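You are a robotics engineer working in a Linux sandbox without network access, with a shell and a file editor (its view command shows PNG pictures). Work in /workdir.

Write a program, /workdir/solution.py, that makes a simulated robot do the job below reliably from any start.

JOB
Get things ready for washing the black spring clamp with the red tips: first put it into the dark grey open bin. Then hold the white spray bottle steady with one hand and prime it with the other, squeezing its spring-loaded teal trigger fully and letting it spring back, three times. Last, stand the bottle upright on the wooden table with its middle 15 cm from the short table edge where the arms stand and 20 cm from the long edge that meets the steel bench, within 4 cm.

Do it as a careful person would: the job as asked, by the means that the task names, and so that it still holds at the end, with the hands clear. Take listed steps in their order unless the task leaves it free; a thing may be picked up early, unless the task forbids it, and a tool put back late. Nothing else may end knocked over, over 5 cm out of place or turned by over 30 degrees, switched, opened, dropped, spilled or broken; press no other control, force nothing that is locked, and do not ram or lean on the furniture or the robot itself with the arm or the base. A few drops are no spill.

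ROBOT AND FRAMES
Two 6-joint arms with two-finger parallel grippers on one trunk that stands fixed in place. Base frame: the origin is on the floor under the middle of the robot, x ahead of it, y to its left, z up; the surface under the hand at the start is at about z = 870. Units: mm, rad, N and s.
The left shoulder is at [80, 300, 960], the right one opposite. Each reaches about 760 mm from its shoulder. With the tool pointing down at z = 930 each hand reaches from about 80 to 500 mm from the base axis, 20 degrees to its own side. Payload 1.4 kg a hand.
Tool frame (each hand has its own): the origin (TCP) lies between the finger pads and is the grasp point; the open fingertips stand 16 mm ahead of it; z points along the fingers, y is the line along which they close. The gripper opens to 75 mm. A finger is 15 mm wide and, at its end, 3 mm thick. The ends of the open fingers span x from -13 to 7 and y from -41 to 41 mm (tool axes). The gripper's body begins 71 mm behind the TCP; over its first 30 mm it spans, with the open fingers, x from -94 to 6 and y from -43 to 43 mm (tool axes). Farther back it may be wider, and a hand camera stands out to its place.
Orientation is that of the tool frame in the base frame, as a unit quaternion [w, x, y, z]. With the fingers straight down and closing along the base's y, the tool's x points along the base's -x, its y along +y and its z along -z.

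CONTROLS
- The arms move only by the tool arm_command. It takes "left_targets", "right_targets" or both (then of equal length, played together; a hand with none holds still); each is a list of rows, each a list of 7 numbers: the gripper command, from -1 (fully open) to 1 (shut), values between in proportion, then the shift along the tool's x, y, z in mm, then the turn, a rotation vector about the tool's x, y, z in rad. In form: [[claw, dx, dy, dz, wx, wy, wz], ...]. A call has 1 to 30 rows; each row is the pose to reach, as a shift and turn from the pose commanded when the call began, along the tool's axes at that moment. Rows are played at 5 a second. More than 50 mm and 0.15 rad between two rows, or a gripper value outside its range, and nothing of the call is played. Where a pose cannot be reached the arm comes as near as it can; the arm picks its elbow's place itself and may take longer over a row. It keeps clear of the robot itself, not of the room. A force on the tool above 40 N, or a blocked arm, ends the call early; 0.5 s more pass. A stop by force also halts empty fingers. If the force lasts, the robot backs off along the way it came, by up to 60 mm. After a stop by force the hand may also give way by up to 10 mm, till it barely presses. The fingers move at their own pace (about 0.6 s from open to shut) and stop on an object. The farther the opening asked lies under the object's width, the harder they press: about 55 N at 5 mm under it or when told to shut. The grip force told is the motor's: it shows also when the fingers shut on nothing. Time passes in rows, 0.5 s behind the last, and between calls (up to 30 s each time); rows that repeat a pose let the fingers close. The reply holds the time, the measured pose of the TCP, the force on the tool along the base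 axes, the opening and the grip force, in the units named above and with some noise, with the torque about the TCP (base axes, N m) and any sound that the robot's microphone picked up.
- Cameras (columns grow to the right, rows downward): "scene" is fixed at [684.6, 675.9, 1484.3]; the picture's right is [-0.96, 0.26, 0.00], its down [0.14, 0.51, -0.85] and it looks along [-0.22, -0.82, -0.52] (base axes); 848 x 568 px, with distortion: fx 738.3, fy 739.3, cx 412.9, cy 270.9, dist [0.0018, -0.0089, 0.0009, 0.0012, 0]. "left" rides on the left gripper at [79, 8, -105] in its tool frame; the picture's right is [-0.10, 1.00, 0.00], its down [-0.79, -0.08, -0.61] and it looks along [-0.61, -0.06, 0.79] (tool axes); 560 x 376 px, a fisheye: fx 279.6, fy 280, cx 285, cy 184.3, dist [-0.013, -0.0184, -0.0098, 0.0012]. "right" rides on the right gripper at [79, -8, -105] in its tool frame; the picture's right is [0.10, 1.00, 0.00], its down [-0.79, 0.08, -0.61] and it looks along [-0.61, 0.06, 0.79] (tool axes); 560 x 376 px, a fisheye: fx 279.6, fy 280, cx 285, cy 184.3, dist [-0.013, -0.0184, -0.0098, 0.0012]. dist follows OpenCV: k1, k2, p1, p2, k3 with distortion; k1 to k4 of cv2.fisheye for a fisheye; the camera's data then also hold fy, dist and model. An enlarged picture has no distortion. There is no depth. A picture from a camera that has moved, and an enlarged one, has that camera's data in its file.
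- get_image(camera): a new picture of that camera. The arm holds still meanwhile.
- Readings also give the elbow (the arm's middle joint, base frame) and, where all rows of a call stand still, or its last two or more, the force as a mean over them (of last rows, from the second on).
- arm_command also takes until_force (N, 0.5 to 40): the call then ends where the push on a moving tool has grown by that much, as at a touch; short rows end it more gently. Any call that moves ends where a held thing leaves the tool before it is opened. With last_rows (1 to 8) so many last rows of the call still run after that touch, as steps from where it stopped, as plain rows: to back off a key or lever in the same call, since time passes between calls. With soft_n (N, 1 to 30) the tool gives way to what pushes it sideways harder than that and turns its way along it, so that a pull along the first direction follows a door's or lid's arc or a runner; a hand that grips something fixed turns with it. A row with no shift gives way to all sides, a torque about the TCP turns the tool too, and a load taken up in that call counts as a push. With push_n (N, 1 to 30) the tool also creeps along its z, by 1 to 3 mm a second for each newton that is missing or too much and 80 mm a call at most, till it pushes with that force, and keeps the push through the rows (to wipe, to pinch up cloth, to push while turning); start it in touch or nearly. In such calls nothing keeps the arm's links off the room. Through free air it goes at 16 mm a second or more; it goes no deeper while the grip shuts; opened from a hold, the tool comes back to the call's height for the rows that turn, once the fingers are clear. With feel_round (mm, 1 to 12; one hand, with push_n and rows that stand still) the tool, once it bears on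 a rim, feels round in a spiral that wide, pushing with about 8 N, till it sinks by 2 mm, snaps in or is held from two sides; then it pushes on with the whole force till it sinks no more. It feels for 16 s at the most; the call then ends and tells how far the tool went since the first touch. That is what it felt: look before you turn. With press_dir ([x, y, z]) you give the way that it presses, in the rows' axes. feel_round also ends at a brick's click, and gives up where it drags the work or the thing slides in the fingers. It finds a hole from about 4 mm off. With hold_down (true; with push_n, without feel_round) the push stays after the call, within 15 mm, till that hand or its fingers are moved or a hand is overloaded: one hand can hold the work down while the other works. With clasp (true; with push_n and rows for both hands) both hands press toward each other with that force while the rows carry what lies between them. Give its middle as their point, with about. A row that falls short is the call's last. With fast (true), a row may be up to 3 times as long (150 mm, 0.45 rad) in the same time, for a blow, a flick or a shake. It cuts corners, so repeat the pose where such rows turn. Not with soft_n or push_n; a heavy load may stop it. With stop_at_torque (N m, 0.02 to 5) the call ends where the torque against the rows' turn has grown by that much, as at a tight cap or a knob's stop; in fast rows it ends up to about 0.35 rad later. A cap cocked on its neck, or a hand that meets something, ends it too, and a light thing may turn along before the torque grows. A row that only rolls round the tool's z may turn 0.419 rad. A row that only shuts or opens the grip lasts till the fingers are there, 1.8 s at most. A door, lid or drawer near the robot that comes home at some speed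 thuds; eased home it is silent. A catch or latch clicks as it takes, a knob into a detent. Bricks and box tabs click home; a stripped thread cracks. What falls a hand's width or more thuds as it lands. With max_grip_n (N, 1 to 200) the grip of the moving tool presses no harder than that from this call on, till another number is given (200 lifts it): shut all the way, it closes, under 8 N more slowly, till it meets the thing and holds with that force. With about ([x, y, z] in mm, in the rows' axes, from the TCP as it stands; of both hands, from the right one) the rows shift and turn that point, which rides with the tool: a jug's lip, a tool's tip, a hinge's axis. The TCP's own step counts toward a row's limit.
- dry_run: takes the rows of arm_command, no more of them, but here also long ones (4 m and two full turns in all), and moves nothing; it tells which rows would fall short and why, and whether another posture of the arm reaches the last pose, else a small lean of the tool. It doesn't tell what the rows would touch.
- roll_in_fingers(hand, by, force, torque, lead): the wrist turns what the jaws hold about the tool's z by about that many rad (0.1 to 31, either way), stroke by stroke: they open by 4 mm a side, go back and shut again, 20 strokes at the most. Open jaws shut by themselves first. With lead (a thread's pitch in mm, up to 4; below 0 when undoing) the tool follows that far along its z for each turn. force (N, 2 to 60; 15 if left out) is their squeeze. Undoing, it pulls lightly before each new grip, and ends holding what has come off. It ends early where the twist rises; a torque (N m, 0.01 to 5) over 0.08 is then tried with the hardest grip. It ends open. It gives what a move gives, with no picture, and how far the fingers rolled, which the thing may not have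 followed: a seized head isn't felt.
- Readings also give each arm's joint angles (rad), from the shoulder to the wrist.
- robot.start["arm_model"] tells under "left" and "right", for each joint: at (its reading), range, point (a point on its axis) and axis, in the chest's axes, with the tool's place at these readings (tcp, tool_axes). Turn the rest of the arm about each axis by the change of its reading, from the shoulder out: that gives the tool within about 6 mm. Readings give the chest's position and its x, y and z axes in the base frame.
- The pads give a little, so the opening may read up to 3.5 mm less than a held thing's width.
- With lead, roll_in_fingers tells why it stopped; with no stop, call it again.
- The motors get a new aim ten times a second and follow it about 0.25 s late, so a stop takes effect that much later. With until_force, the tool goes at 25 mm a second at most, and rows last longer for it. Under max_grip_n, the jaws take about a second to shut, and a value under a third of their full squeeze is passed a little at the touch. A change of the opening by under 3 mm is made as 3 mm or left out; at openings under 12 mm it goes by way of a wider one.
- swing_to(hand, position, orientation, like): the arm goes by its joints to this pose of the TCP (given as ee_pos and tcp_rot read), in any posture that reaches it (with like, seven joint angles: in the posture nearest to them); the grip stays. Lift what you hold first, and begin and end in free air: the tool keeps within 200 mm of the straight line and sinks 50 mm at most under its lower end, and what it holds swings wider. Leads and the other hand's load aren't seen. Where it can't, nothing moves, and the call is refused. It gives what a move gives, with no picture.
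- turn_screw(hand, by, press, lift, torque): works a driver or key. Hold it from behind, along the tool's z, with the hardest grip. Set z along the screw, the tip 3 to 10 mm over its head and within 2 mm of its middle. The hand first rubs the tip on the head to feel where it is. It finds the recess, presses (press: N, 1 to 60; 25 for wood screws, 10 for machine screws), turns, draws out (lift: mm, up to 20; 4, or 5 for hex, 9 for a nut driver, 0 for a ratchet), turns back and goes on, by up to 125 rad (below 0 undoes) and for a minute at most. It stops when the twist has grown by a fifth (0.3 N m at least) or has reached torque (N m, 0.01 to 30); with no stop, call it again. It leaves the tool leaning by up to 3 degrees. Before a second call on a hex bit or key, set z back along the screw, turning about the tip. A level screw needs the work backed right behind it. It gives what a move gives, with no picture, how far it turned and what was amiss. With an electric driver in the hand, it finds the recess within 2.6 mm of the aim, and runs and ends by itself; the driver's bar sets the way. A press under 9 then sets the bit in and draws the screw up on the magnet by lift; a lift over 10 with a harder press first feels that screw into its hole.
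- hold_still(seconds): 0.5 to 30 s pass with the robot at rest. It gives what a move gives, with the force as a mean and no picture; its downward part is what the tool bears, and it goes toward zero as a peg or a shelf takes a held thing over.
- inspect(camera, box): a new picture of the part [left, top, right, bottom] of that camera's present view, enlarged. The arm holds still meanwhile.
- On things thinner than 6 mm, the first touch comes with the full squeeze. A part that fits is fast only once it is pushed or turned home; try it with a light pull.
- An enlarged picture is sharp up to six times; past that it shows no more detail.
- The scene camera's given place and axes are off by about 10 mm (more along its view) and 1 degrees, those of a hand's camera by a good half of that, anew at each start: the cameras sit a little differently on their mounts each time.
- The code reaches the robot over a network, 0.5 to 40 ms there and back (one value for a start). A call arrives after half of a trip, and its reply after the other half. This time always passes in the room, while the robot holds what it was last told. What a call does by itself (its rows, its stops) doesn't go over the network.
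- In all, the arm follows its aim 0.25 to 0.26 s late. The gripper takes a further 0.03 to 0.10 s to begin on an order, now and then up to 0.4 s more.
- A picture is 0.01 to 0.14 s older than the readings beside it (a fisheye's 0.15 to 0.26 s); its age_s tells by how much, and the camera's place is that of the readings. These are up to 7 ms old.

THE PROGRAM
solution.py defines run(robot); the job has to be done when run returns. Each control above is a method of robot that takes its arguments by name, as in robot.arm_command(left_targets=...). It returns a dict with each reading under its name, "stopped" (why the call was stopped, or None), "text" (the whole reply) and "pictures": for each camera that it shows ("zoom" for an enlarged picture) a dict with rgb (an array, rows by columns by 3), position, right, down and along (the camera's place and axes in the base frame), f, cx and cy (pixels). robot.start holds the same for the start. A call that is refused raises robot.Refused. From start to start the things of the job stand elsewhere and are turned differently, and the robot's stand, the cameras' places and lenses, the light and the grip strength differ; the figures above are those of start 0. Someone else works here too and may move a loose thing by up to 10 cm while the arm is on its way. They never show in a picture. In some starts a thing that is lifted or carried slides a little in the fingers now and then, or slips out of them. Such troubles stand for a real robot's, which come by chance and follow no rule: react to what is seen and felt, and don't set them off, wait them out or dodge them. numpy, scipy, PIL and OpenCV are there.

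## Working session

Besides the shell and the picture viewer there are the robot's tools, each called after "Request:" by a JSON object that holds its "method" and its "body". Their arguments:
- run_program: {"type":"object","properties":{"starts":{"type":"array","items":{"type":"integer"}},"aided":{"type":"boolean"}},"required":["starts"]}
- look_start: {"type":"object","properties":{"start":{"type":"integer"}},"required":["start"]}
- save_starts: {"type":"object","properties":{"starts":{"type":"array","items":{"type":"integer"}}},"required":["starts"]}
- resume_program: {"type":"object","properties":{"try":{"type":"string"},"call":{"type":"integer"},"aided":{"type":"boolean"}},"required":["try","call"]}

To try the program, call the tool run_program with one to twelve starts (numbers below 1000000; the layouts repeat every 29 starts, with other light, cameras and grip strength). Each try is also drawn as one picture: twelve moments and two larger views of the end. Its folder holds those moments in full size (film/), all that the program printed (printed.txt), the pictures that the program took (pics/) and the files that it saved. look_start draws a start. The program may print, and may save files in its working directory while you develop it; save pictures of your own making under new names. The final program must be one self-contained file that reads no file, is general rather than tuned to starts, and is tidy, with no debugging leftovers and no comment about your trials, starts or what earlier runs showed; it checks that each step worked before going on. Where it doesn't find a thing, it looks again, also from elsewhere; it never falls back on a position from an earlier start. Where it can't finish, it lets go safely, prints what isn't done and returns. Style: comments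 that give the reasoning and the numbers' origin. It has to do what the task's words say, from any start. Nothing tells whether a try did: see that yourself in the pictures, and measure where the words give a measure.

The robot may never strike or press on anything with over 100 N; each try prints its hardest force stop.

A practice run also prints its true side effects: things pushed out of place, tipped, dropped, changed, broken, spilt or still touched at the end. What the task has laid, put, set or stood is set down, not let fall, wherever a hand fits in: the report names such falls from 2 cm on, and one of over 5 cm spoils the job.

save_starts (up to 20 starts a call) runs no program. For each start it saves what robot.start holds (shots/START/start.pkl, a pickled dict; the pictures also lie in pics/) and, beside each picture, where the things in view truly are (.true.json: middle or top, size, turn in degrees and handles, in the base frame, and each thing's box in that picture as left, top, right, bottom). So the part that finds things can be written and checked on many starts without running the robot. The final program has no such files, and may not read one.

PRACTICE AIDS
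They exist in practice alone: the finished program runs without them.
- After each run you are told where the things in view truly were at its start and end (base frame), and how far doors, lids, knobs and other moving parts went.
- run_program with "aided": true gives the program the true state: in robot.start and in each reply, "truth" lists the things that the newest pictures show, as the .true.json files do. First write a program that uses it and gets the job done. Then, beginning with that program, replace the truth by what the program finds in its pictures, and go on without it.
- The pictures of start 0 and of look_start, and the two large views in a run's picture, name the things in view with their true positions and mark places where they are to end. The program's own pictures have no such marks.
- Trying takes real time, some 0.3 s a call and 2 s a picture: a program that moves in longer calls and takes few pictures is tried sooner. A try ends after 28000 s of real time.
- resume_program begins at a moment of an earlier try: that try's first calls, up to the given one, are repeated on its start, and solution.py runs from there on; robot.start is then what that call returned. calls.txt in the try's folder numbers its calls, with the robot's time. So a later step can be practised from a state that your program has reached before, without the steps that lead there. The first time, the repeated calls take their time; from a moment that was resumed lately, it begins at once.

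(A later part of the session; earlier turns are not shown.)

```bash
cd /workdir && ls -la dev dev/src && wc -l dev/src/*
```

```text
dev:
total 88
drwxr-xr-x 3 agent agent 4096 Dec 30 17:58 .
drwxr-xr-x 7 agent agent 4096 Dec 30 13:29 ..
-rwxr-xr-x 1 agent agent  413 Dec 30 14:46 build.sh
-rw-r--r-- 1 agent agent  790 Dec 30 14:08 cal.py
-rw-r--r-- 1 agent agent 3291 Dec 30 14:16 fitfinger.py
-rw-r--r-- 1 agent agent 4033 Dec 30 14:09 fitshape.py
-rw-r--r-- 1 agent agent  950 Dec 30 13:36 handviews.py
-rw-r--r-- 1 agent agent 1987 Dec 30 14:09 lib.py
-rw-r--r-- 1 agent agent  457 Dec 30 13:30 mont.py
-rw-r--r-- 1 agent agent 3233 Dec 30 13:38 proto.py
drwxr-xr-x 2 agent agent 4096 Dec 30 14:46 src
-rw-r--r-- 1 agent agent 1554 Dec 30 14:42 t_hand.py
-rw-r--r-- 1 agent agent 1839 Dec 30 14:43 t_plan.py
-rw-r--r-- 1 agent agent 1422 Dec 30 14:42 t_scene.py
-rw-r--r-- 1 agent agent 1898 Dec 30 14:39 t_table.py
-rw-r--r-- 1 agent agent 2443 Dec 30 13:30 u.py
-rw-r--r-- 1 agent agent 4206 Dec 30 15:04 x_debug.py
-rw-r--r-- 1 agent agent  401 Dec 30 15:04 x_fall.py
-rw-r--r-- 1 agent agent 1766 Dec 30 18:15 x_lift.py
-rw-r--r-- 1 agent agent 1474 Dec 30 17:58 x_model.py
-rw-r--r-- 1 agent agent  974 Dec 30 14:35 x_table.py

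dev/src:
total 116
drwxr-xr-x 2 agent agent  4096 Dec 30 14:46 .
drwxr-xr-x 3 agent agent  4096 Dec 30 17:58 ..
-rw-r--r-- 1 agent agent   398 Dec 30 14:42 00_head.py
-rw-r--r-- 1 agent agent  5918 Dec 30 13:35 10_kin.py
-rw-r--r-- 1 agent agent  5177 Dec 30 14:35 20_shapes.py
-rw-r--r-- 1 agent agent  1801 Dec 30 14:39 25_models.py
-rw-r--r-- 1 agent agent  2252 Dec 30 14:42 27_hand.py
-rw-r--r-- 1 agent agent  5507 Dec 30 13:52 30_view.py
-rw-r--r-- 1 agent agent 13443 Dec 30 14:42 35_world.py
-rw-r--r-- 1 agent agent  2123 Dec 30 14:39 36_table.py
-rw-r--r-- 1 agent agent  1895 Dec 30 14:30 37_mount.py
-rw-r--r-- 1 agent agent  5180 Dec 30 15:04 40_arm.py
-rw-r--r-- 1 agent agent  2136 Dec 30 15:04 42_hand.py
-rw-r--r-- 1 agent agent  3243 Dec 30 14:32 45_room.py
-rw-r--r-- 1 agent agent  4465 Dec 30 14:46 50_sight.py
-rw-r--r-- 1 agent agent 12267 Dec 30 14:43 55_plan.py
-rw-r--r-- 1 agent agent  7470 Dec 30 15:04 60_job.py
-rw-r--r-- 1 agent agent  1954 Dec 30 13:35 exp_motion.py
   15 dev/src/00_head.py
  145 dev/src/10_kin.py
  103 dev/src/20_shapes.py
   27 dev/src/25_models.py
   42 dev/src/27_hand.py
  108 dev/src/30_view.py
  244 dev/src/35_world.py
   32 dev/src/36_table.py
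   27 dev/src/37_mount.py
   99 dev/src/40_arm.py
   54 dev/src/42_hand.py
   68 dev/src/45_room.py
   83 dev/src/50_sight.py
  215 dev/src/55_plan.py
  199 dev/src/60_job.py
   37 dev/src/exp_motion.py
 1498 total
```

```bash
cd /workdir && cat dev/build.sh dev/src/00_head.py dev/src/10_kin.py dev/src/40_arm.py dev/src/42_hand.py
```

```text
#!/bin/bash
# build.sh [extra files...]: solution.py = sources + extras + debug wrapper; "final" = sources only
cd /workdir
if [ "$1" = final ]; then cat dev/src/[0-9]*.py > solution.py; else cat dev/src/[0-9]*.py "$@" dev/x_debug.py > solution.py; fi
python3 -c "import ast;ast.parse(open('solution.py').read());exec(open('solution.py').read().replace(\"open('log.txt'\",\"open('/tmp/log.txt'\"))" && echo built
from functools import cached_property, lru_cache

import cv2
import numpy as np
from scipy.ndimage import distance_transform_edt
from scipy.spatial import ConvexHull
from scipy.spatial.transform import Rotation

UP = np.array([0.0, 0.0, 1.0])
TABLE_Z = 870.0  # the job gives the height of the work surface


class Failed(Exception):
    """A step did not work and trying again has not helped."""


# ---------------------------------------------------------------- poses
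# A pose is a 4x4 matrix; functions marked "batch" take any leading dimensions.

def pose(rotation, position):
    """Batch: poses from rotation matrices and positions."""
    rotation, position = np.asarray(rotation, float), np.asarray(position, float)
    out = np.zeros(np.broadcast_shapes(rotation.shape[:-2], position.shape[:-1]) + (4, 4))
    out[..., :3, :3], out[..., :3, 3], out[..., 3, 3] = rotation, position, 1.0
    return out


def turn(axis, angle):
    """Batch: rotation matrices about x, y or z (axis 0, 1, 2)."""
    angle = np.asarray(angle, float)
    i, j = (axis + 1) % 3, (axis + 2) % 3
    out = np.zeros(angle.shape + (3, 3))
    out[..., axis, axis] = 1.0
    out[..., i, i] = out[..., j, j] = np.cos(angle)
    out[..., j, i], out[..., i, j] = np.sin(angle), -np.sin(angle)
    return out


def shift(x=0.0, y=0.0, z=0.0):
    return pose(np.eye(3), [x, y, z])


def on_table(x, y, yaw):
    """Pose of a thing that stands on the table."""
    return pose(turn(2, yaw), [x, y, TABLE_Z])


def inverse(T):
    back = np.swapaxes(T[..., :3, :3], -1, -2)
    return pose(back, -(back @ T[..., :3, 3:])[..., 0])


def apply(T, points):
    """Batch in T: points (n, 3) given in the frame T, expressed in its parent."""
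    points = np.asarray(points, float)
    if points.ndim == 1:
        return T[..., :3, :3] @ points + T[..., :3, 3]
    return points @ np.swapaxes(T[..., :3, :3], -1, -2) + T[..., None, :3, 3]


def rotvec(R):
    return Rotation.from_matrix(R).as_rotvec()


def from_rotvec(v):
    return Rotation.from_rotvec(v).as_matrix()


def yaw_of(T):
    return np.arctan2(T[1, 0], T[0, 0])


def wrap(angle, period=2 * np.pi):
    return (angle + period / 2) % period - period / 2


def gap(A, B):
    """Distance (mm) and angle (rad) between two poses."""
    return (np.linalg.norm(A[:3, 3] - B[:3, 3]), np.linalg.norm(rotvec(A[:3, :3].T @ B[:3, :3])))


def blend(A, B, share):
    """Poses part of the way from A to B, on a straight line."""
    share = np.asarray(share, float)[..., None]
    R = A[:3, :3] @ from_rotvec(share * rotvec(A[:3, :3].T @ B[:3, :3]))
    return pose(R, A[:3, 3] + share * (B[:3, 3] - A[:3, 3]))


def aimed(heading, dip, roll=0.0):
    """Batch: tool orientation whose fingers point along a compass heading, dipped below the
    horizontal. With roll 0 the jaws close horizontally and the camera hangs underneath."""
    return turn(2, heading) @ turn(1, np.pi / 2 + np.asarray(dip, float)) @ turn(2, roll)


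# ---------------------------------------------------------------- arm kinematics
# Link lengths: robot.start["arm_model"] turned back to zero readings. The arm is a turntable, three
# parallel pitch joints, and a yaw and a roll joint whose axes meet in the wrist point.
UPPER_ARM = 264.0
FOREARM = np.hypot(60.0, 245.0)
FOREARM_KINK = np.arctan2(60.0, 245.0)  # elbow reading at which the arm is straight
WRIST_LINK = 74.0
WRIST_IN_TOOL = np.array([-44.0, 0.0, -166.3])
SHOULDER_AHEAD = 20.0


class Kinematics:
    """Closed-form kinematics. Joints: turntable, shoulder, elbow, pitch, yaw, roll, each counted
    positive about the base's +z, +y, +y, +y, +x, +z when the arm points straight up."""

    def __init__(self, start, side):
        model = start["arm_model"][side]
        self.root = np.array(model["point"][0]) * [1, 1, 0] + start["chest position"]
        mirror = np.sign(model["axis"][0][2])
        self.sign = np.array([mirror, 1, 1, 1, mirror, mirror])
        ends = np.array([self.from_readings(r) for r in np.array(model["range"]).T])
        self.low, self.high = ends.min(0), ends.max(0)
        self.low[2] = FOREARM_KINK

    def from_readings(self, readings):
        return (np.asarray(readings)[[0, 1, 3, 4, 5, 6]] - [0, 0, 0, 0, np.pi / 2, 0]) * self.sign

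    def links(self, q):
        """Batch: frames of the upper arm, forearm, wrist link and tool."""
        plane = turn(2, q[..., 0])
        shoulder = self.root + SHOULDER_AHEAD * plane[..., 0]
        upper = plane @ turn(1, q[..., 1])
        elbow = shoulder + UPPER_ARM * upper[..., 2]
        fore = upper @ turn(1, q[..., 2] - FOREARM_KINK)
        pitch = elbow + FOREARM * fore[..., 2]
        link = fore @ turn(1, q[..., 3] + FOREARM_KINK)
        wrist = pitch + WRIST_LINK * link[..., 2]
        tool = link @ turn(0, q[..., 4]) @ turn(2, q[..., 5])
        return (pose(upper, shoulder), pose(fore, elbow), pose(link, wrist),
                pose(tool, wrist - tool @ WRIST_IN_TOOL))

    def forward(self, q):
        return self.links(np.asarray(q, float))[3]

    def solve(self, T):
        """Batch: elbow-up joints for tool poses, and the room left (mm) to full stretch or to the
        nearest joint stop, where one degree counts as 2 mm. Negative room: out of reach."""
        R = T[..., :3, :3]
        w = apply(T, WRIST_IN_TOOL) - self.root
        base = np.arctan2(w[..., 1], w[..., 0])
        M = turn(2, -base) @ R
        pitch = np.arctan2(M[..., 0, 2], M[..., 2, 2])
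        pitch = np.where(pitch < -1.0, pitch + 2 * np.pi, pitch)
        yaw = -np.arcsin(np.clip(M[..., 1, 2], -1, 1))
        roll = np.arctan2(M[..., 1, 0], M[..., 1, 1])
        r = np.hypot(w[..., 0], w[..., 1]) - SHOULDER_AHEAD - WRIST_LINK * np.sin(pitch)
        h = w[..., 2] - WRIST_LINK * np.cos(pitch)
        span = np.hypot(r, h)
        bend = np.arccos(np.clip((span ** 2 - UPPER_ARM ** 2 - FOREARM ** 2) / (2 * UPPER_ARM * FOREARM), -1, 1))
        lift = np.arctan2(r, h) - np.arctan2(FOREARM * np.sin(bend), UPPER_ARM + FOREARM * np.cos(bend))
        elbow = bend + FOREARM_KINK
        q = np.stack([base, lift, elbow, pitch - lift - elbow, yaw, roll], -1)
        stops = np.minimum(q - self.low, self.high - q)
        stops[..., 2] = self.high[2] - elbow
        return q, np.minimum(UPPER_ARM + FOREARM - span, 2 * np.degrees(stops.min(-1)))



# ---------------------------------------------------------------- moving an arm
# Joint friction: a moving joint comes to rest this far short of its command (from the readings).
JOINT_LAG = np.radians([0.25, 0.75, 0.35, 0.4, 0.35, 0.35])
JOINT_SAG = np.radians([0.0, 0.15, 0.0, 0.0, 0.0, 0.0])


class Arm:
    """One arm, in terms of its own readings. Rows are relative to the commanded pose, which no reply
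    tells, so that is tracked here, as joint angles (aim)."""

    def __init__(self, robot, side):
        self.robot, self.side, self.kin = robot, side, Kinematics(robot.start, side)
        self.claw = -1.0
        self.load = None  # the shape that it carries, and that shape's pose in the tool frame
        self.note(robot.start)
        self.aim, self.sag = self.q.copy(), JOINT_SAG.copy()

    def note(self, reply):
        w, x, y, z = reply[self.side + "_tcp_rot"]
        self.read = pose(Rotation.from_quat([x, y, z, w]).as_matrix(), reply[self.side + "_ee_pos"])
        self.q = self.kin.solve(self.read)[0]  # steadier than the joints' own readings
        self.width = reply[self.side + "_width"]

    def send(self, aims, **options):
        """Play joint commands, one per row."""
        for first in range(0, len(aims), 30):
            part = aims[first:first + 30]
            steps = inverse(self.kin.forward(self.aim)) @ self.kin.forward(part)
            rows = np.c_[np.full(len(part), self.claw), steps[:, :3, 3], rotvec(steps[:, :3, :3])]
            reply = self.robot.arm_command(**{self.side + "_targets": rows.tolist()}, **options)
            self.note(reply)
            if reply["stopped"]:
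                # After a stop the robot moves its command back to where the tool is.
                self.aim = self.q.copy()
                raise Failed(reply["stopped"])
            self.aim = part[-1].copy()
            if self.load and self.width < 3:
                raise Failed(f"the {self.side} hand has lost its load")

    def unload(self):
        self.load, self.sag = None, JOINT_SAG.copy()

    def follow(self, path, pace):
        """Go along a dense joint path at up to pace mm a row, easing in and out, and lead each joint
        by its lag."""
        path = np.vstack([self.q, path])
        poses = self.kin.forward(path)
        moves = inverse(poses[:-1]) @ poses[1:]
        # 300 mm a radian keeps the turn per row under the limit of 0.15 rad at any pace used here.
        lengths = np.maximum(np.linalg.norm(moves[:, :3, 3], axis=1), 300 * np.linalg.norm(rotvec(moves[:, :3, :3]), axis=1))
        along = np.r_[0, np.cumsum(lengths + 1e-6)]
        time = np.linspace(0, 1, int(1.4 * along[-1] / pace) + 4)
        at = along[-1] * (0.2 * time + 0.8 * time ** 2 * (3 - 2 * time))
        wanted = np.column_stack([np.interp(at, along, joint) for joint in path.T])
        lead = np.clip(self.aim - self.q + self.sag, -JOINT_LAG, JOINT_LAG)
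        # What else lies between command and joint fades out on the way. A joint that has no way to go
        # keeps its command, and so stays where it is.
        rest, moving, aims = self.aim - self.q + self.sag - lead, np.ptp(path, axis=0) > 1e-4, []
        for change, q, share in zip(np.diff(wanted, axis=0), wanted[1:], time[1:]):
            lead = np.clip(lead + 8 * change, -JOINT_LAG, JOINT_LAG)
            aims.append(q + lead - self.sag + rest * (1 - share * moving))
        self.send(np.array(aims + aims[-1:] * 2))
        if self.load:
            # A load bends the soft joints: the bottle by some 2 cm. The miss tells how far.
            self.sag[1:] += 0.7 * (self.q - path[-1])[1:]

    def nudge(self, target, tolerance):
        """One correction toward a pose close by, with as few joints as will do, since each joint
        that moves adds its own stick-slip. False if none is needed."""
        def miss(q):
            moves = inverse(target) @ self.kin.forward(q)
            # 100 mm a radian: about what a turn does to the ends of the hand.
            return np.concatenate([moves[..., :3, 3], 100 * rotvec(moves[..., :3, :3])], -1)

        error = miss(self.q)
        if np.linalg.norm(error) < tolerance:
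            return False
        J = (miss(self.q + 1e-3 * np.eye(6)) - error).T / 1e-3
        best = None
        for joints in np.indices([2] * 6).reshape(6, -1).T:
            A = J * joints
            step = -np.linalg.solve(A.T @ A + 15 ** 2 * np.eye(6), A.T @ error)
            # Stick-slip leaves a joint about 0.15 degrees from where it was sent.
            cost = np.sum((error + A @ step) ** 2) + np.sum((A * np.radians(0.15)) ** 2)
            if best is None or cost < best[0]:
                best = cost, step
        step = best[1]
        if not np.any(abs(step) > 1e-4):
            return False
        self.follow([self.q + step], pace=8)
        return True

    def grip(self, opening, force=None):
        """Set the opening (mm); with a force (N), the jaws stop on what they meet and hold with it."""
        self.claw = 1 - 2 * opening / FULL_OPENING
        # Under a force limit the jaws take about a second.
        self.send(np.tile(self.aim, (7 if force else 3, 1)), max_grip_n=force or 200)


class Hand(Arm):
    """An arm and its camera, in terms of where the fingers truly are. That differs from the readings by
    some millimetres and degrees, is measured with each picture and changes little between nearby poses."""

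    def __init__(self, robot, side):
        super().__init__(robot, side)
        picture = robot.start["pictures"][side]
        told = inverse(self.read) @ camera_pose(picture)
        mount, found = true_mount(picture, told)
        self.mount = mount if found > 0.6 else told
        self.error = np.eye(4)

    @property
    def T(self):
        return self.read @ self.error

    def poses(self, q):
        return self.kin.forward(q) @ self.error

    def solve(self, T):
        return self.kin.solve(T @ inverse(self.error))

    def joints(self, T):
        q, room = self.solve(T)
        if np.min(room) < 0:
            raise Failed(f"the {self.side} arm cannot reach that far")
        return q

    def raised(self, q, height):
        """Batch: the joints with the tool lifted by the shoulder alone. That is always within reach and
        leaves the other joints at rest, so it is the most exact move that this arm has."""
        lever = np.linalg.norm(self.kin.forward(q)[..., :2, 3] - self.kin.root[:2], axis=-1) - SHOULDER_AHEAD
        return q - (height / lever)[..., None] * np.eye(6)[1]

    def swing(self, q, pace=20.0):
        """Go straight in joint space."""
        self.follow(np.linspace(self.q, q, 20)[1:], pace)

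    def glide(self, T, pace=12.0):
        """Go in a straight line."""
        self.follow(self.joints(blend(self.T, T, np.linspace(0, 1, 20)[1:])), pace)

    def settle(self, T, tolerance=3.0):
        """Take out what the joints' friction has left of the way to a pose."""
        for _ in range(3):
            if not self.nudge(T @ inverse(self.error), tolerance):
                break

    def parts(self, margin, with_camera=True):
        """The hand and its load as (shape, pose in the tool frame)."""
        shape = hand_shape(round(self.width), margin, with_camera)
        return [(shape, np.eye(4))] + ([self.load] if self.load else [])
```

```bash
cd /workdir && cat dev/src/20_shapes.py dev/src/25_models.py dev/src/27_hand.py dev/src/30_view.py dev/src/36_table.py dev/src/37_mount.py
```

```text
# ---------------------------------------------------------------- shapes

class Shape:
    """A union of convex parts, each given as (colour, corner points)."""

    def __init__(self, parts):
        self.colours = np.array([colour for colour, _ in parts])
        self.corners = [np.asarray(points, float) for _, points in parts]
        planes, edges, owners = [], [], []
        for index, points in enumerate(self.corners):
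            hull = ConvexHull(points)
            faces = hull.equations
            planes.append(np.unique(faces.round(5), axis=0))
            for i, (triangle, neighbours) in enumerate(zip(hull.simplices, hull.neighbors)):
                for k, j in enumerate(neighbours):
                    if i < j and faces[i, :3] @ faces[j, :3] < 0.99999:
                        edges.append(np.r_[points[np.delete(triangle, k)].ravel(), faces[i], faces[j]])
                        owners.append(index)
        self.first = np.cumsum([0] + [len(p) for p in planes[:-1]])
        self.planes, self.edges, self.owners = np.vstack(planes), np.array(edges), np.array(owners)
        points = np.vstack(self.corners)
        self.middle = (points.min(0) + points.max(0)) / 2
        self.radius = np.linalg.norm(points - self.middle, axis=1).max()

    def outline(self, T, eye, spacing):
        """Points on each part's silhouette as seen from eye, their outward normals and colours."""
        e = apply(inverse(T), eye)
        rim = (self.edges[:, 6:10] @ np.r_[e, 1] > 0) != (self.edges[:, 10:] @ np.r_[e, 1] > 0)
        edges = self.edges[rim]
        a, b = edges[:, :3], edges[:, 3:6]
        normals = np.cross(b - a, (a - e) / np.linalg.norm(a - e, axis=1, keepdims=True))
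        lengths = np.linalg.norm(normals, axis=1) + 1e-9
        normals *= (np.sign(np.sum(normals * (edges[:, 6:9] + edges[:, 10:13]), 1)) / lengths)[:, None]
        ends = np.cumsum(lengths)
        at = np.arange(spacing / 2, lengths.sum(), spacing)
        i = np.searchsorted(ends, at)
        points = b[i] - (b - a)[i] * ((ends[i] - at) / lengths[i])[:, None]
        return apply(T, points), normals[i] @ T[:3, :3].T, self.colours[self.owners[rim][i]]

    def cast(self, T, eye, points):
        """First hit of the rays from eye through points: range (1 at the point, inf for a miss), colour."""
        back = inverse(T)
        e = apply(back, eye)
        slope = (apply(back, points) - e) @ self.planes[:, :3].T
        slope[slope == 0] = 1e-12
        t = -(self.planes @ np.r_[e, 1]) / slope
        enter = np.maximum.reduceat(np.where(slope < 0, t, -np.inf), self.first, axis=1)
        leave = np.minimum.reduceat(np.where(slope > 0, t, np.inf), self.first, axis=1)
        hits = np.where((enter < leave) & (enter > 0), enter, np.inf)
        return hits.min(1), self.colours[hits.argmin(1)]

    @cached_property
    def cloud(self):
        """Points on the surface, one to a cell of 6 mm. Corners go first, then edges, then faces."""
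        points = self.corners + [np.linspace(e[:3], e[3:6], int(np.linalg.norm(e[3:6] - e[:3]) / 3) + 2) for e in self.edges]
        for corners in self.corners:
            for triangle in corners[ConvexHull(corners).simplices]:
                n = int(np.ptp(triangle, axis=0).max() / 4) + 1
                shares = np.array([(i, j, n - i - j) for i in range(n + 1) for j in range(n + 1 - i)]) / n
                points.append(shares @ triangle)
        points = np.vstack(points)
        return points[np.unique(np.floor(points / 6), axis=0, return_index=True)[1]]

    def distance(self, T, points, cap):
        """Lower bound of the signed distance from points (..., 3) to the shape, at most cap."""
        out = np.full(points.shape[:-1], float(cap))
        near = np.sum((points - apply(T, self.middle)) ** 2, -1) < (self.radius + cap) ** 2
        if near.any():
            heights = apply(inverse(T), points[near]) @ self.planes[:, :3].T + self.planes[:, 3]
            out[near] = np.minimum(np.maximum.reduceat(heights, self.first, axis=1).min(1), cap)
        return out


def box(xs, ys, zs):
    return np.array([(x, y, z) for x in xs for y in ys for z in zs], float)


def plate(outline_xy, zs):
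    return np.array([(x, y, z) for x, y in outline_xy for z in zs], float)


def slab(outline_xz, half_width):
    return np.array([(x, y, z) for x, z in outline_xz for y in (-half_width, half_width)], float)


def loft(rings, sides=16):
    """Rounded sections (z, half length, half width, superellipse exponent)."""
    angle = (np.arange(sides) + 0.5) * 2 * np.pi / sides
    c, s = np.cos(angle), np.sin(angle)
    return np.vstack([np.c_[a * np.sign(c) * abs(c) ** (2 / n), b * np.sign(s) * abs(s) ** (2 / n),
                            np.full(sides, z)] for z, a, b, n in rings])


def cylinder(radius, z0, z1):
    return loft([(z0, radius, radius, 2), (z1, radius, radius, 2)])


def open_box(colour, a, b, height, wall):
    walls = [box((s * a, s * (a - wall)), (-b, b), (0, height)) for s in (-1, 1)]
    walls += [box((-a, a), (s * b, s * (b - wall)), (0, height)) for s in (-1, 1)]
    return Shape([(colour, points) for points in walls + [box((-a, a), (-b, b), (0, wall))]])


# The things' measures (mm) are taken from enlarged pictures. Each has its origin on the table.
BIN_HALF, BIN_HEIGHT, BIN_WALL = (74.6, 69.7), 79.0, 3.0
BIN = open_box("dark", *BIN_HALF, BIN_HEIGHT, BIN_WALL)
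TUB = open_box("red", 34.7, 44.6, 49.0, 2.5)
BLOCK = Shape([("dark", slab([(-45, 0), (44.6, 0), (38.6, 35), (11, 59), (-20, 54.5)], 24.2))])

# The clamp's y runs from the handles through the pivot (origin) to the red tips.
CLAMP = Shape([(colour, plate([(s * x, y) for x, y in outline], zs)) for s in (-1, 1) for colour, outline, zs in (
    ("dark", ((34, -58.8), (25, -61.5), (0, -4), (0, 1), (12, 1)), (0.3, 16.5)),
    ("dark", ((12, 1), (0, 1), (2, 4), (11.3, 28), (20, 26.2)), (0.3, 16.5)),
    ("dark", ((20, 26.2), (11.3, 28), (6, 44), (5, 54), (12.4, 51)), (0.3, 16.5)),
    ("red", ((0.7, 44), (6.8, 44), (7.7, 60.4), (0.7, 60.4)), (0.3, 17)))])

# The bottle's z is the neck's axis and its x points the way it sprays.
COLLAR_RADIUS, TRIGGER_FRONT, HEAD_HALF_WIDTH = 16.3, 47.0, 11.2
BOTTLE = Shape([
    ("white", loft([(0, 47.3, 26, 2.6), (7, 52.6, 29.7, 2.6), (90, 52.6, 29.7, 2.6), (110, 50.9, 27.7, 2.6),
                    (125, 43.5, 26.4, 2.3), (180, 15.1, 15.1, 2)], 24)),
    ("white", cylinder(13.9, 178, 209)),
    ("teal", cylinder(COLLAR_RADIUS, 208.5, 227)),
    ("teal", cylinder(12, 226, 240)),
    ("white", slab([(-30, 237), (12, 240), (44.3, 250), (44.3, 267), (40, 270.7), (-22.5, 267), (-31, 260)], HEAD_HALF_WIDTH)),
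    ("white", slab([(-39.2, 230), (-34, 227), (-17, 237), (-22, 262), (-31.5, 259)], HEAD_HALF_WIDTH)),
    ("teal", box((44.5, 57.7), (-7.4, 7.4), (253, 268))),
    ("teal", slab([(32, 246), (39, 248), (TRIGGER_FRONT, 221), (39.6, 223)], 6.3)),
    ("teal", slab([(TRIGGER_FRONT, 221), (39.6, 223), (38.9, 201.7), (43.4, 201.7)], 6.3))])


# ---------------------------------------------------------------- the robot's own shape
# Tool frame; from the job's figures and from pictures of the hand.
FULL_OPENING = 75.0
# Sections of one finger: z, the edge on the camera's side (x), the slanting edge (x), and the inner
# and outer face (y beyond half the opening).
FINGER = np.array([(16, 4.2, 2, 0, 3.2), (13, 4.4, -3.2, 0, 4.2), (4, 5, -13.2, 0, 5.4), (-6, 5.7, -22.8, 0.6, 6.2),
                   (-20, 6.6, -35, 1.5, 9.2), (-32, 7.4, -46.5, 2.4, 13.6), (-44, 8.2, -62, 3.2, 17.4),
                   (-54, 8.9, -84, 3.9, 20.8), (-62, 9, -94, 4.5, 23.3), (-72, 9, -94, 4.5, 24.5)])


def finger_parts(width, cuts, blade=None):
    """Both fingers, cut at the given sections into convex parts. blade: thickness of the slanting edge."""
    def section(row, side):
        z, near, far, inner, outer = row
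        back = outer if blade is None else inner + blade
        return [(x, side * (width / 2 + y), z) for x, y in ((near, inner), (near, outer), (far, inner), (far, back))]

    return [np.vstack([section(row, side) for row in FINGER[a:b + 1]])
            for side in (-1, 1) for a, b in zip(cuts, cuts[1:])]


PALM = [box((-94, 8), (-43, 43), (-96, -66)), box((-94, -70), (-16, 16), (-122, -96)),
        cylinder(30, -195, -94) + [-44, 0, 0]]
# The camera is a cube of about 22 mm that stands on edge at the end of a stalk.
CAMERA = [box((-20, 80), (-9, 9), (-123, -108)),
          box(*[(-12, 12), (-17, 17), (-12, 12)]) @ turn(1, -0.66).T + [86, 0, -115]]


@lru_cache(64)
def hand_shape(width, margin, with_camera=True):
    """The hand as convex parts, grown by a margin (mm)."""
    parts = finger_parts(width, (0, 3, 6, 9)) + PALM + (CAMERA if with_camera else [])
    grow = box(*[(-margin, margin)] * 3)
    return Shape([("robot", (points[:, None] + grow).reshape(-1, 3)) for points in parts])


# Upper arm, forearm and wrist link in the frames of Kinematics.links, with about 10 mm to spare.
LINKS = (Shape([("robot", box((-50, 50), (-50, 50), (-70, UPPER_ARM + 50)))]),
         Shape([("robot", box((-95, 50), (-55, 55), (-45, 110))), ("robot", box((-70, 42), (-45, 45), (110, FOREARM + 40)))]),
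         Shape([("robot", box((-104, 42), (-45, 45), (-85, 45)))]))

# ---------------------------------------------------------------- pictures

def ramp(value, zero, one):
    return np.clip((value - zero) / (one - zero), 0, 1).astype(np.float32)


def camera_pose(picture):
    """The camera's pose as the robot tells it: x right, y down, z along the view."""
    axes = np.column_stack([picture["right"], picture["down"], picture["along"]])
    return pose(Rotation.from_matrix(axes).as_matrix(), picture["position"])


def lookup(image, pixels):
    """Bilinear samples of an image at pixels (n, m, 2); 0 outside."""
    pixels = np.clip(pixels, -9, 9999).astype(np.float32)
    return cv2.remap(image, pixels[..., 0], pixels[..., 1], cv2.INTER_LINEAR)


class View:
    """A picture from a camera that rides on a body whose pose is being estimated."""

    def __init__(self, picture, carrier, mount):
        self.picture, self.carrier, self.mount = picture, carrier, mount
        self.rgb = cv2.GaussianBlur(picture["rgb"].astype(np.float32), (0, 0), 0.7)
        self.f = picture["f"]
        self.maps = self.colour_maps()

    @property
    def camera(self):
        return self.carrier.T @ self.mount

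    @property
    def eye(self):
        return self.camera[:3, 3]

    def project(self, points, camera=None):
        """Pixels of base-frame points, and whether they lie within the picture."""
        camera = self.camera if camera is None else camera
        p = self.picture
        x, y, z = np.moveaxis((points - camera[:3, 3]) @ camera[:3, :3], -1, 0)
        if p.get("model") == "fisheye":
            r = np.hypot(x, y) + 1e-9
            angle = np.arctan2(r, z)
            valid = angle < 1.0  # the lens's image circle
            scale = angle * np.polyval([*p["dist"][::-1], 1], angle ** 2) / r
            x, y = x * scale, y * scale
        else:
            valid = z > 1
            x, y = x / np.maximum(z, 1), y / np.maximum(z, 1)
            if p.get("dist") is not None:
                k1, k2, p1, p2, k3 = p["dist"]
                r2 = np.minimum(x * x + y * y, 1.5)
                scale = 1 + r2 * (k1 + r2 * (k2 + r2 * k3))
                x, y = (x * scale + 2 * p1 * x * y + p2 * (r2 + 2 * x * x),
                        y * scale + p1 * (r2 + 2 * y * y) + 2 * p2 * x * y)
        u, v = p["f"] * x + p["cx"], p.get("fy", p["f"]) * y + p["cy"]
        rows, columns = self.rgb.shape[:2]
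        return np.stack([u, v], -1), valid & (u > 1) & (v > 1) & (u < columns - 2) & (v < rows - 2)

    def colour_maps(self):
        """How much each pixel looks like each colour, 0 to 1. Light and colour cast vary, so darkness
        and paleness are judged against the table top in the same picture."""
        r, g, b = np.moveaxis(self.rgb, -1, 0)
        warmth, redness = (r - b) / (r + b + 10), (r - g) / (r + g + 10)
        grid = box(np.arange(480, 900, 8), np.arange(-400, 500, 8), [TABLE_Z])
        pixels, seen = self.project(grid)
        rows, columns = pixels[seen, 1].astype(int), pixels[seen, 0].astype(int)
        woody = ((warmth > 0.1) & (redness > 0) & (redness < 0.24) & (r > 60))[rows, columns]
        wood = np.array([180.0, 145.0, 105.0])
        if woody.sum() > 30:
            wood = np.median(self.rgb[rows[woody], columns[woody]], axis=0)
        bright = g / wood[1]
        tan = (r / wood[0] - 0.6 * b / wood[2]) / 0.4  # 1 on the table, 0.6 in its shadows, 0.2 on grey
        pale = (r / wood[0] - b / wood[2]) / (r / wood[0] + b / wood[2] + 0.05)  # 0 on the table
        red = ramp(redness, 0.25, 0.42)
        teal = ramp(-redness, 0.06, 0.22) * ramp(abs(g - b) / (g + b + 10), 0.25, 0.15)
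        return {"red": red, "teal": teal,
                "dark": ramp(tan, 0.52, 0.26) * ramp(bright, 0.75, 0.55) * (1 - red) * (1 - teal),
                "white": ramp(pale, -0.07, -0.15) * ramp(bright, 0.5, 0.7) * (1 - teal),
                "wood": ramp(pale, -0.16, -0.09) * ramp(bright, 0.4, 0.6) * (1 - red)}

    def read(self, colours, pixels):
        """Each row of pixels (n, m, 2), looked up in the map of its own colour."""
        out = np.zeros(pixels.shape[:2], np.float32)
        for colour in set(colours):
            out[colours == colour] = lookup(self.maps[colour], pixels[colours == colour])
        return out

    def edges(self, points, normals, colours, reach):
        """Look up to reach pixels either way along each normal for the place where the colour ends.
        Gives the offset (mm), the step's height (0: none found) and the size of a pixel (mm)."""
        pixel = np.linalg.norm(points - self.eye, axis=1) / self.f
        steps = np.arange(-reach - 3, reach + 4)
        pixels, seen = self.project(points[:, None] + (pixel[:, None] * steps)[..., None] * normals[:, None])
        profile = self.read(colours, pixels)
        n = 2 * reach + 1
        drop = sum(profile[:, k:k + n] - profile[:, 6 - k:6 - k + n] for k in range(3)) / 3
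        drop *= seen[:, :n] & seen[:, 6:]
        best = np.argmax(drop * (1 - 0.4 * (steps[3:-3] / (reach + 1)) ** 2), axis=1)
        row = np.arange(len(points))
        # The colour maps' thresholds would bias the place: take the middle of the raw change instead.
        change = np.linalg.norm(np.diff(lookup(self.rgb, pixels), axis=1), axis=2) ** 2
        window = best[:, None] + np.arange(1, 5)
        weight = change[row[:, None], window] + 1e-6
        place = np.sum(weight * (steps[window] + 0.5), 1) / weight.sum(1)
        return place * pixel, np.where(drop[row, best] > 0.3, drop[row, best], 0), pixel



def table_corner(world, view):
    """Pose of the table's corner between the short edge and the bench edge (x and y point onto the table)
    in a picture from above it, and how clear the fainter of the two edges is, 0 to 1."""
    cell, thickness, found = 2.0, 18.0, []
    xs, ys = np.arange(340, 900, cell), np.arange(-640, 60, cell)

    def mean(image, axis, first, last):
        """Mean of the cells from first to last mm further along an axis."""
        steps = np.arange(round(first / cell), round(last / cell) + 1)
        return np.mean([np.roll(image, -step, axis) for step in steps], axis=0)

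    for yaw in np.radians(np.arange(-4, 4.1, 1)):  # the robot stands about square to the table
        grid = box(xs, ys, [TABLE_Z]) @ turn(2, yaw).T
        pixels, seen = view.project(grid)
        seen[seen] = np.isinf(world.first_hit(view.eye, grid[seen], world.solids())[0])
        pixels, seen = pixels.reshape(len(xs), -1, 2), seen.reshape(len(xs), -1)
        light, wood = np.log(lookup(view.rgb[..., 1], pixels) + 10), lookup(view.maps["wood"], pixels) * seen
        drops = [ramp(mean(light, axis, 2, 4) - mean(light, axis, -4, -2), 0.04, 0.5) * (mean(seen, axis, -6, 6) == 1)
                 for axis in (0, 1)]
        # At the short edge it gets darker twice: onto the board's side, and under the board.
        height = view.eye[2] - TABLE_Z
        lower = np.round((xs - (xs - view.eye[0]) * thickness / (height + thickness) - xs[0]) / cell).astype(int)
        short = mean(wood, 0, 4, 60) * (drops[0] + drops[0][np.maximum(lower, 0)]) / 2
        # Beyond the bench edge no wood follows, as it does beyond the slots in the top.
        long = mean(wood, 1, 4, 30) * mean(seen - wood, 1, -60, -10) * drops[1]
        short, long = mean(short, 1, 0, 240), mean(long, 0, 0, 240)
        i, j = np.unravel_index(np.argmax((short + long)[:-130, :-130]), short.shape - np.array(130))
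        found.append((short[i, j] + long[i, j], min(short[i, j], long[i, j]), pose(turn(2, yaw), grid[i * len(ys) + j])))
    _, clarity, corner = max(found, key=lambda entry: entry[0])
    return corner, clarity


def true_mount(picture, mount):
    """Where a hand's camera really sits, from the open fingers' outline in its picture, and the share of
    that outline which was found. The told place is off by about 5 mm, too much for the trigger."""
    camera = Body(mount)
    view = View(picture, camera, np.eye(4))
    fingers = Shape([("robot", part) for part in finger_parts(FULL_OPENING, range(len(FINGER)), blade=3)])
    # The fingers' own grey, from spots that lie on them wherever the camera sits.
    spots = [(x, side * y, z) for side in (-1, 1) for x, y, z in ((3, 52, -45), (3, 50, -35), (3, 54, -50), (0, 45, -30))]
    grey = np.median(lookup(view.rgb, view.project(np.array(spots, float))[0][None])[0], axis=0)
    r, g, b = np.moveaxis(view.rgb, -1, 0)
    warmer = (r - b) / (r + b + 10) - (grey[0] - grey[2]) / (grey[0] + grey[2] + 10)
    view.maps["robot"] = ramp(g / grey[1], 2.1, 1.4) * ramp(warmer, 0.24, 0.12)
    prior, moved = np.linalg.inv(spread((5, 3.5, 5), 0.5)), np.zeros(6)
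    for reach in (26, 22, 18, 14, 10, 8, 6, 4, 3, 3):
        points, normals, colours = fingers.outline(np.eye(4), view.eye, 1.5)
        keep = np.isinf(fingers.cast(np.eye(4), view.eye, points + 1.2 * normals)[0])
        keep &= np.where(points[:, 0] > -10, points[:, 2] > -60, points[:, 2] > -30)  # the rest is hidden
        points, normals = points[keep], normals[keep]
        offset, height, _ = view.edges(points, normals, colours[keep], reach)
        J = -np.c_[normals, np.cross(points - view.eye, normals)]
        weight = 0.6 * height / (1 + (offset / max(0.5, 0.16 * reach)) ** 2) ** 1.5
        step = np.linalg.solve(prior + J.T @ (weight[:, None] * J), J.T @ (weight * offset) - prior @ moved)
        moved += step
        camera.T = pose(from_rotvec(step[3:]) @ camera.T[:3, :3], camera.T[:3, 3] + step[:3])
    return camera.T, np.mean((height > 0) & (abs(offset) < 0.7))
```

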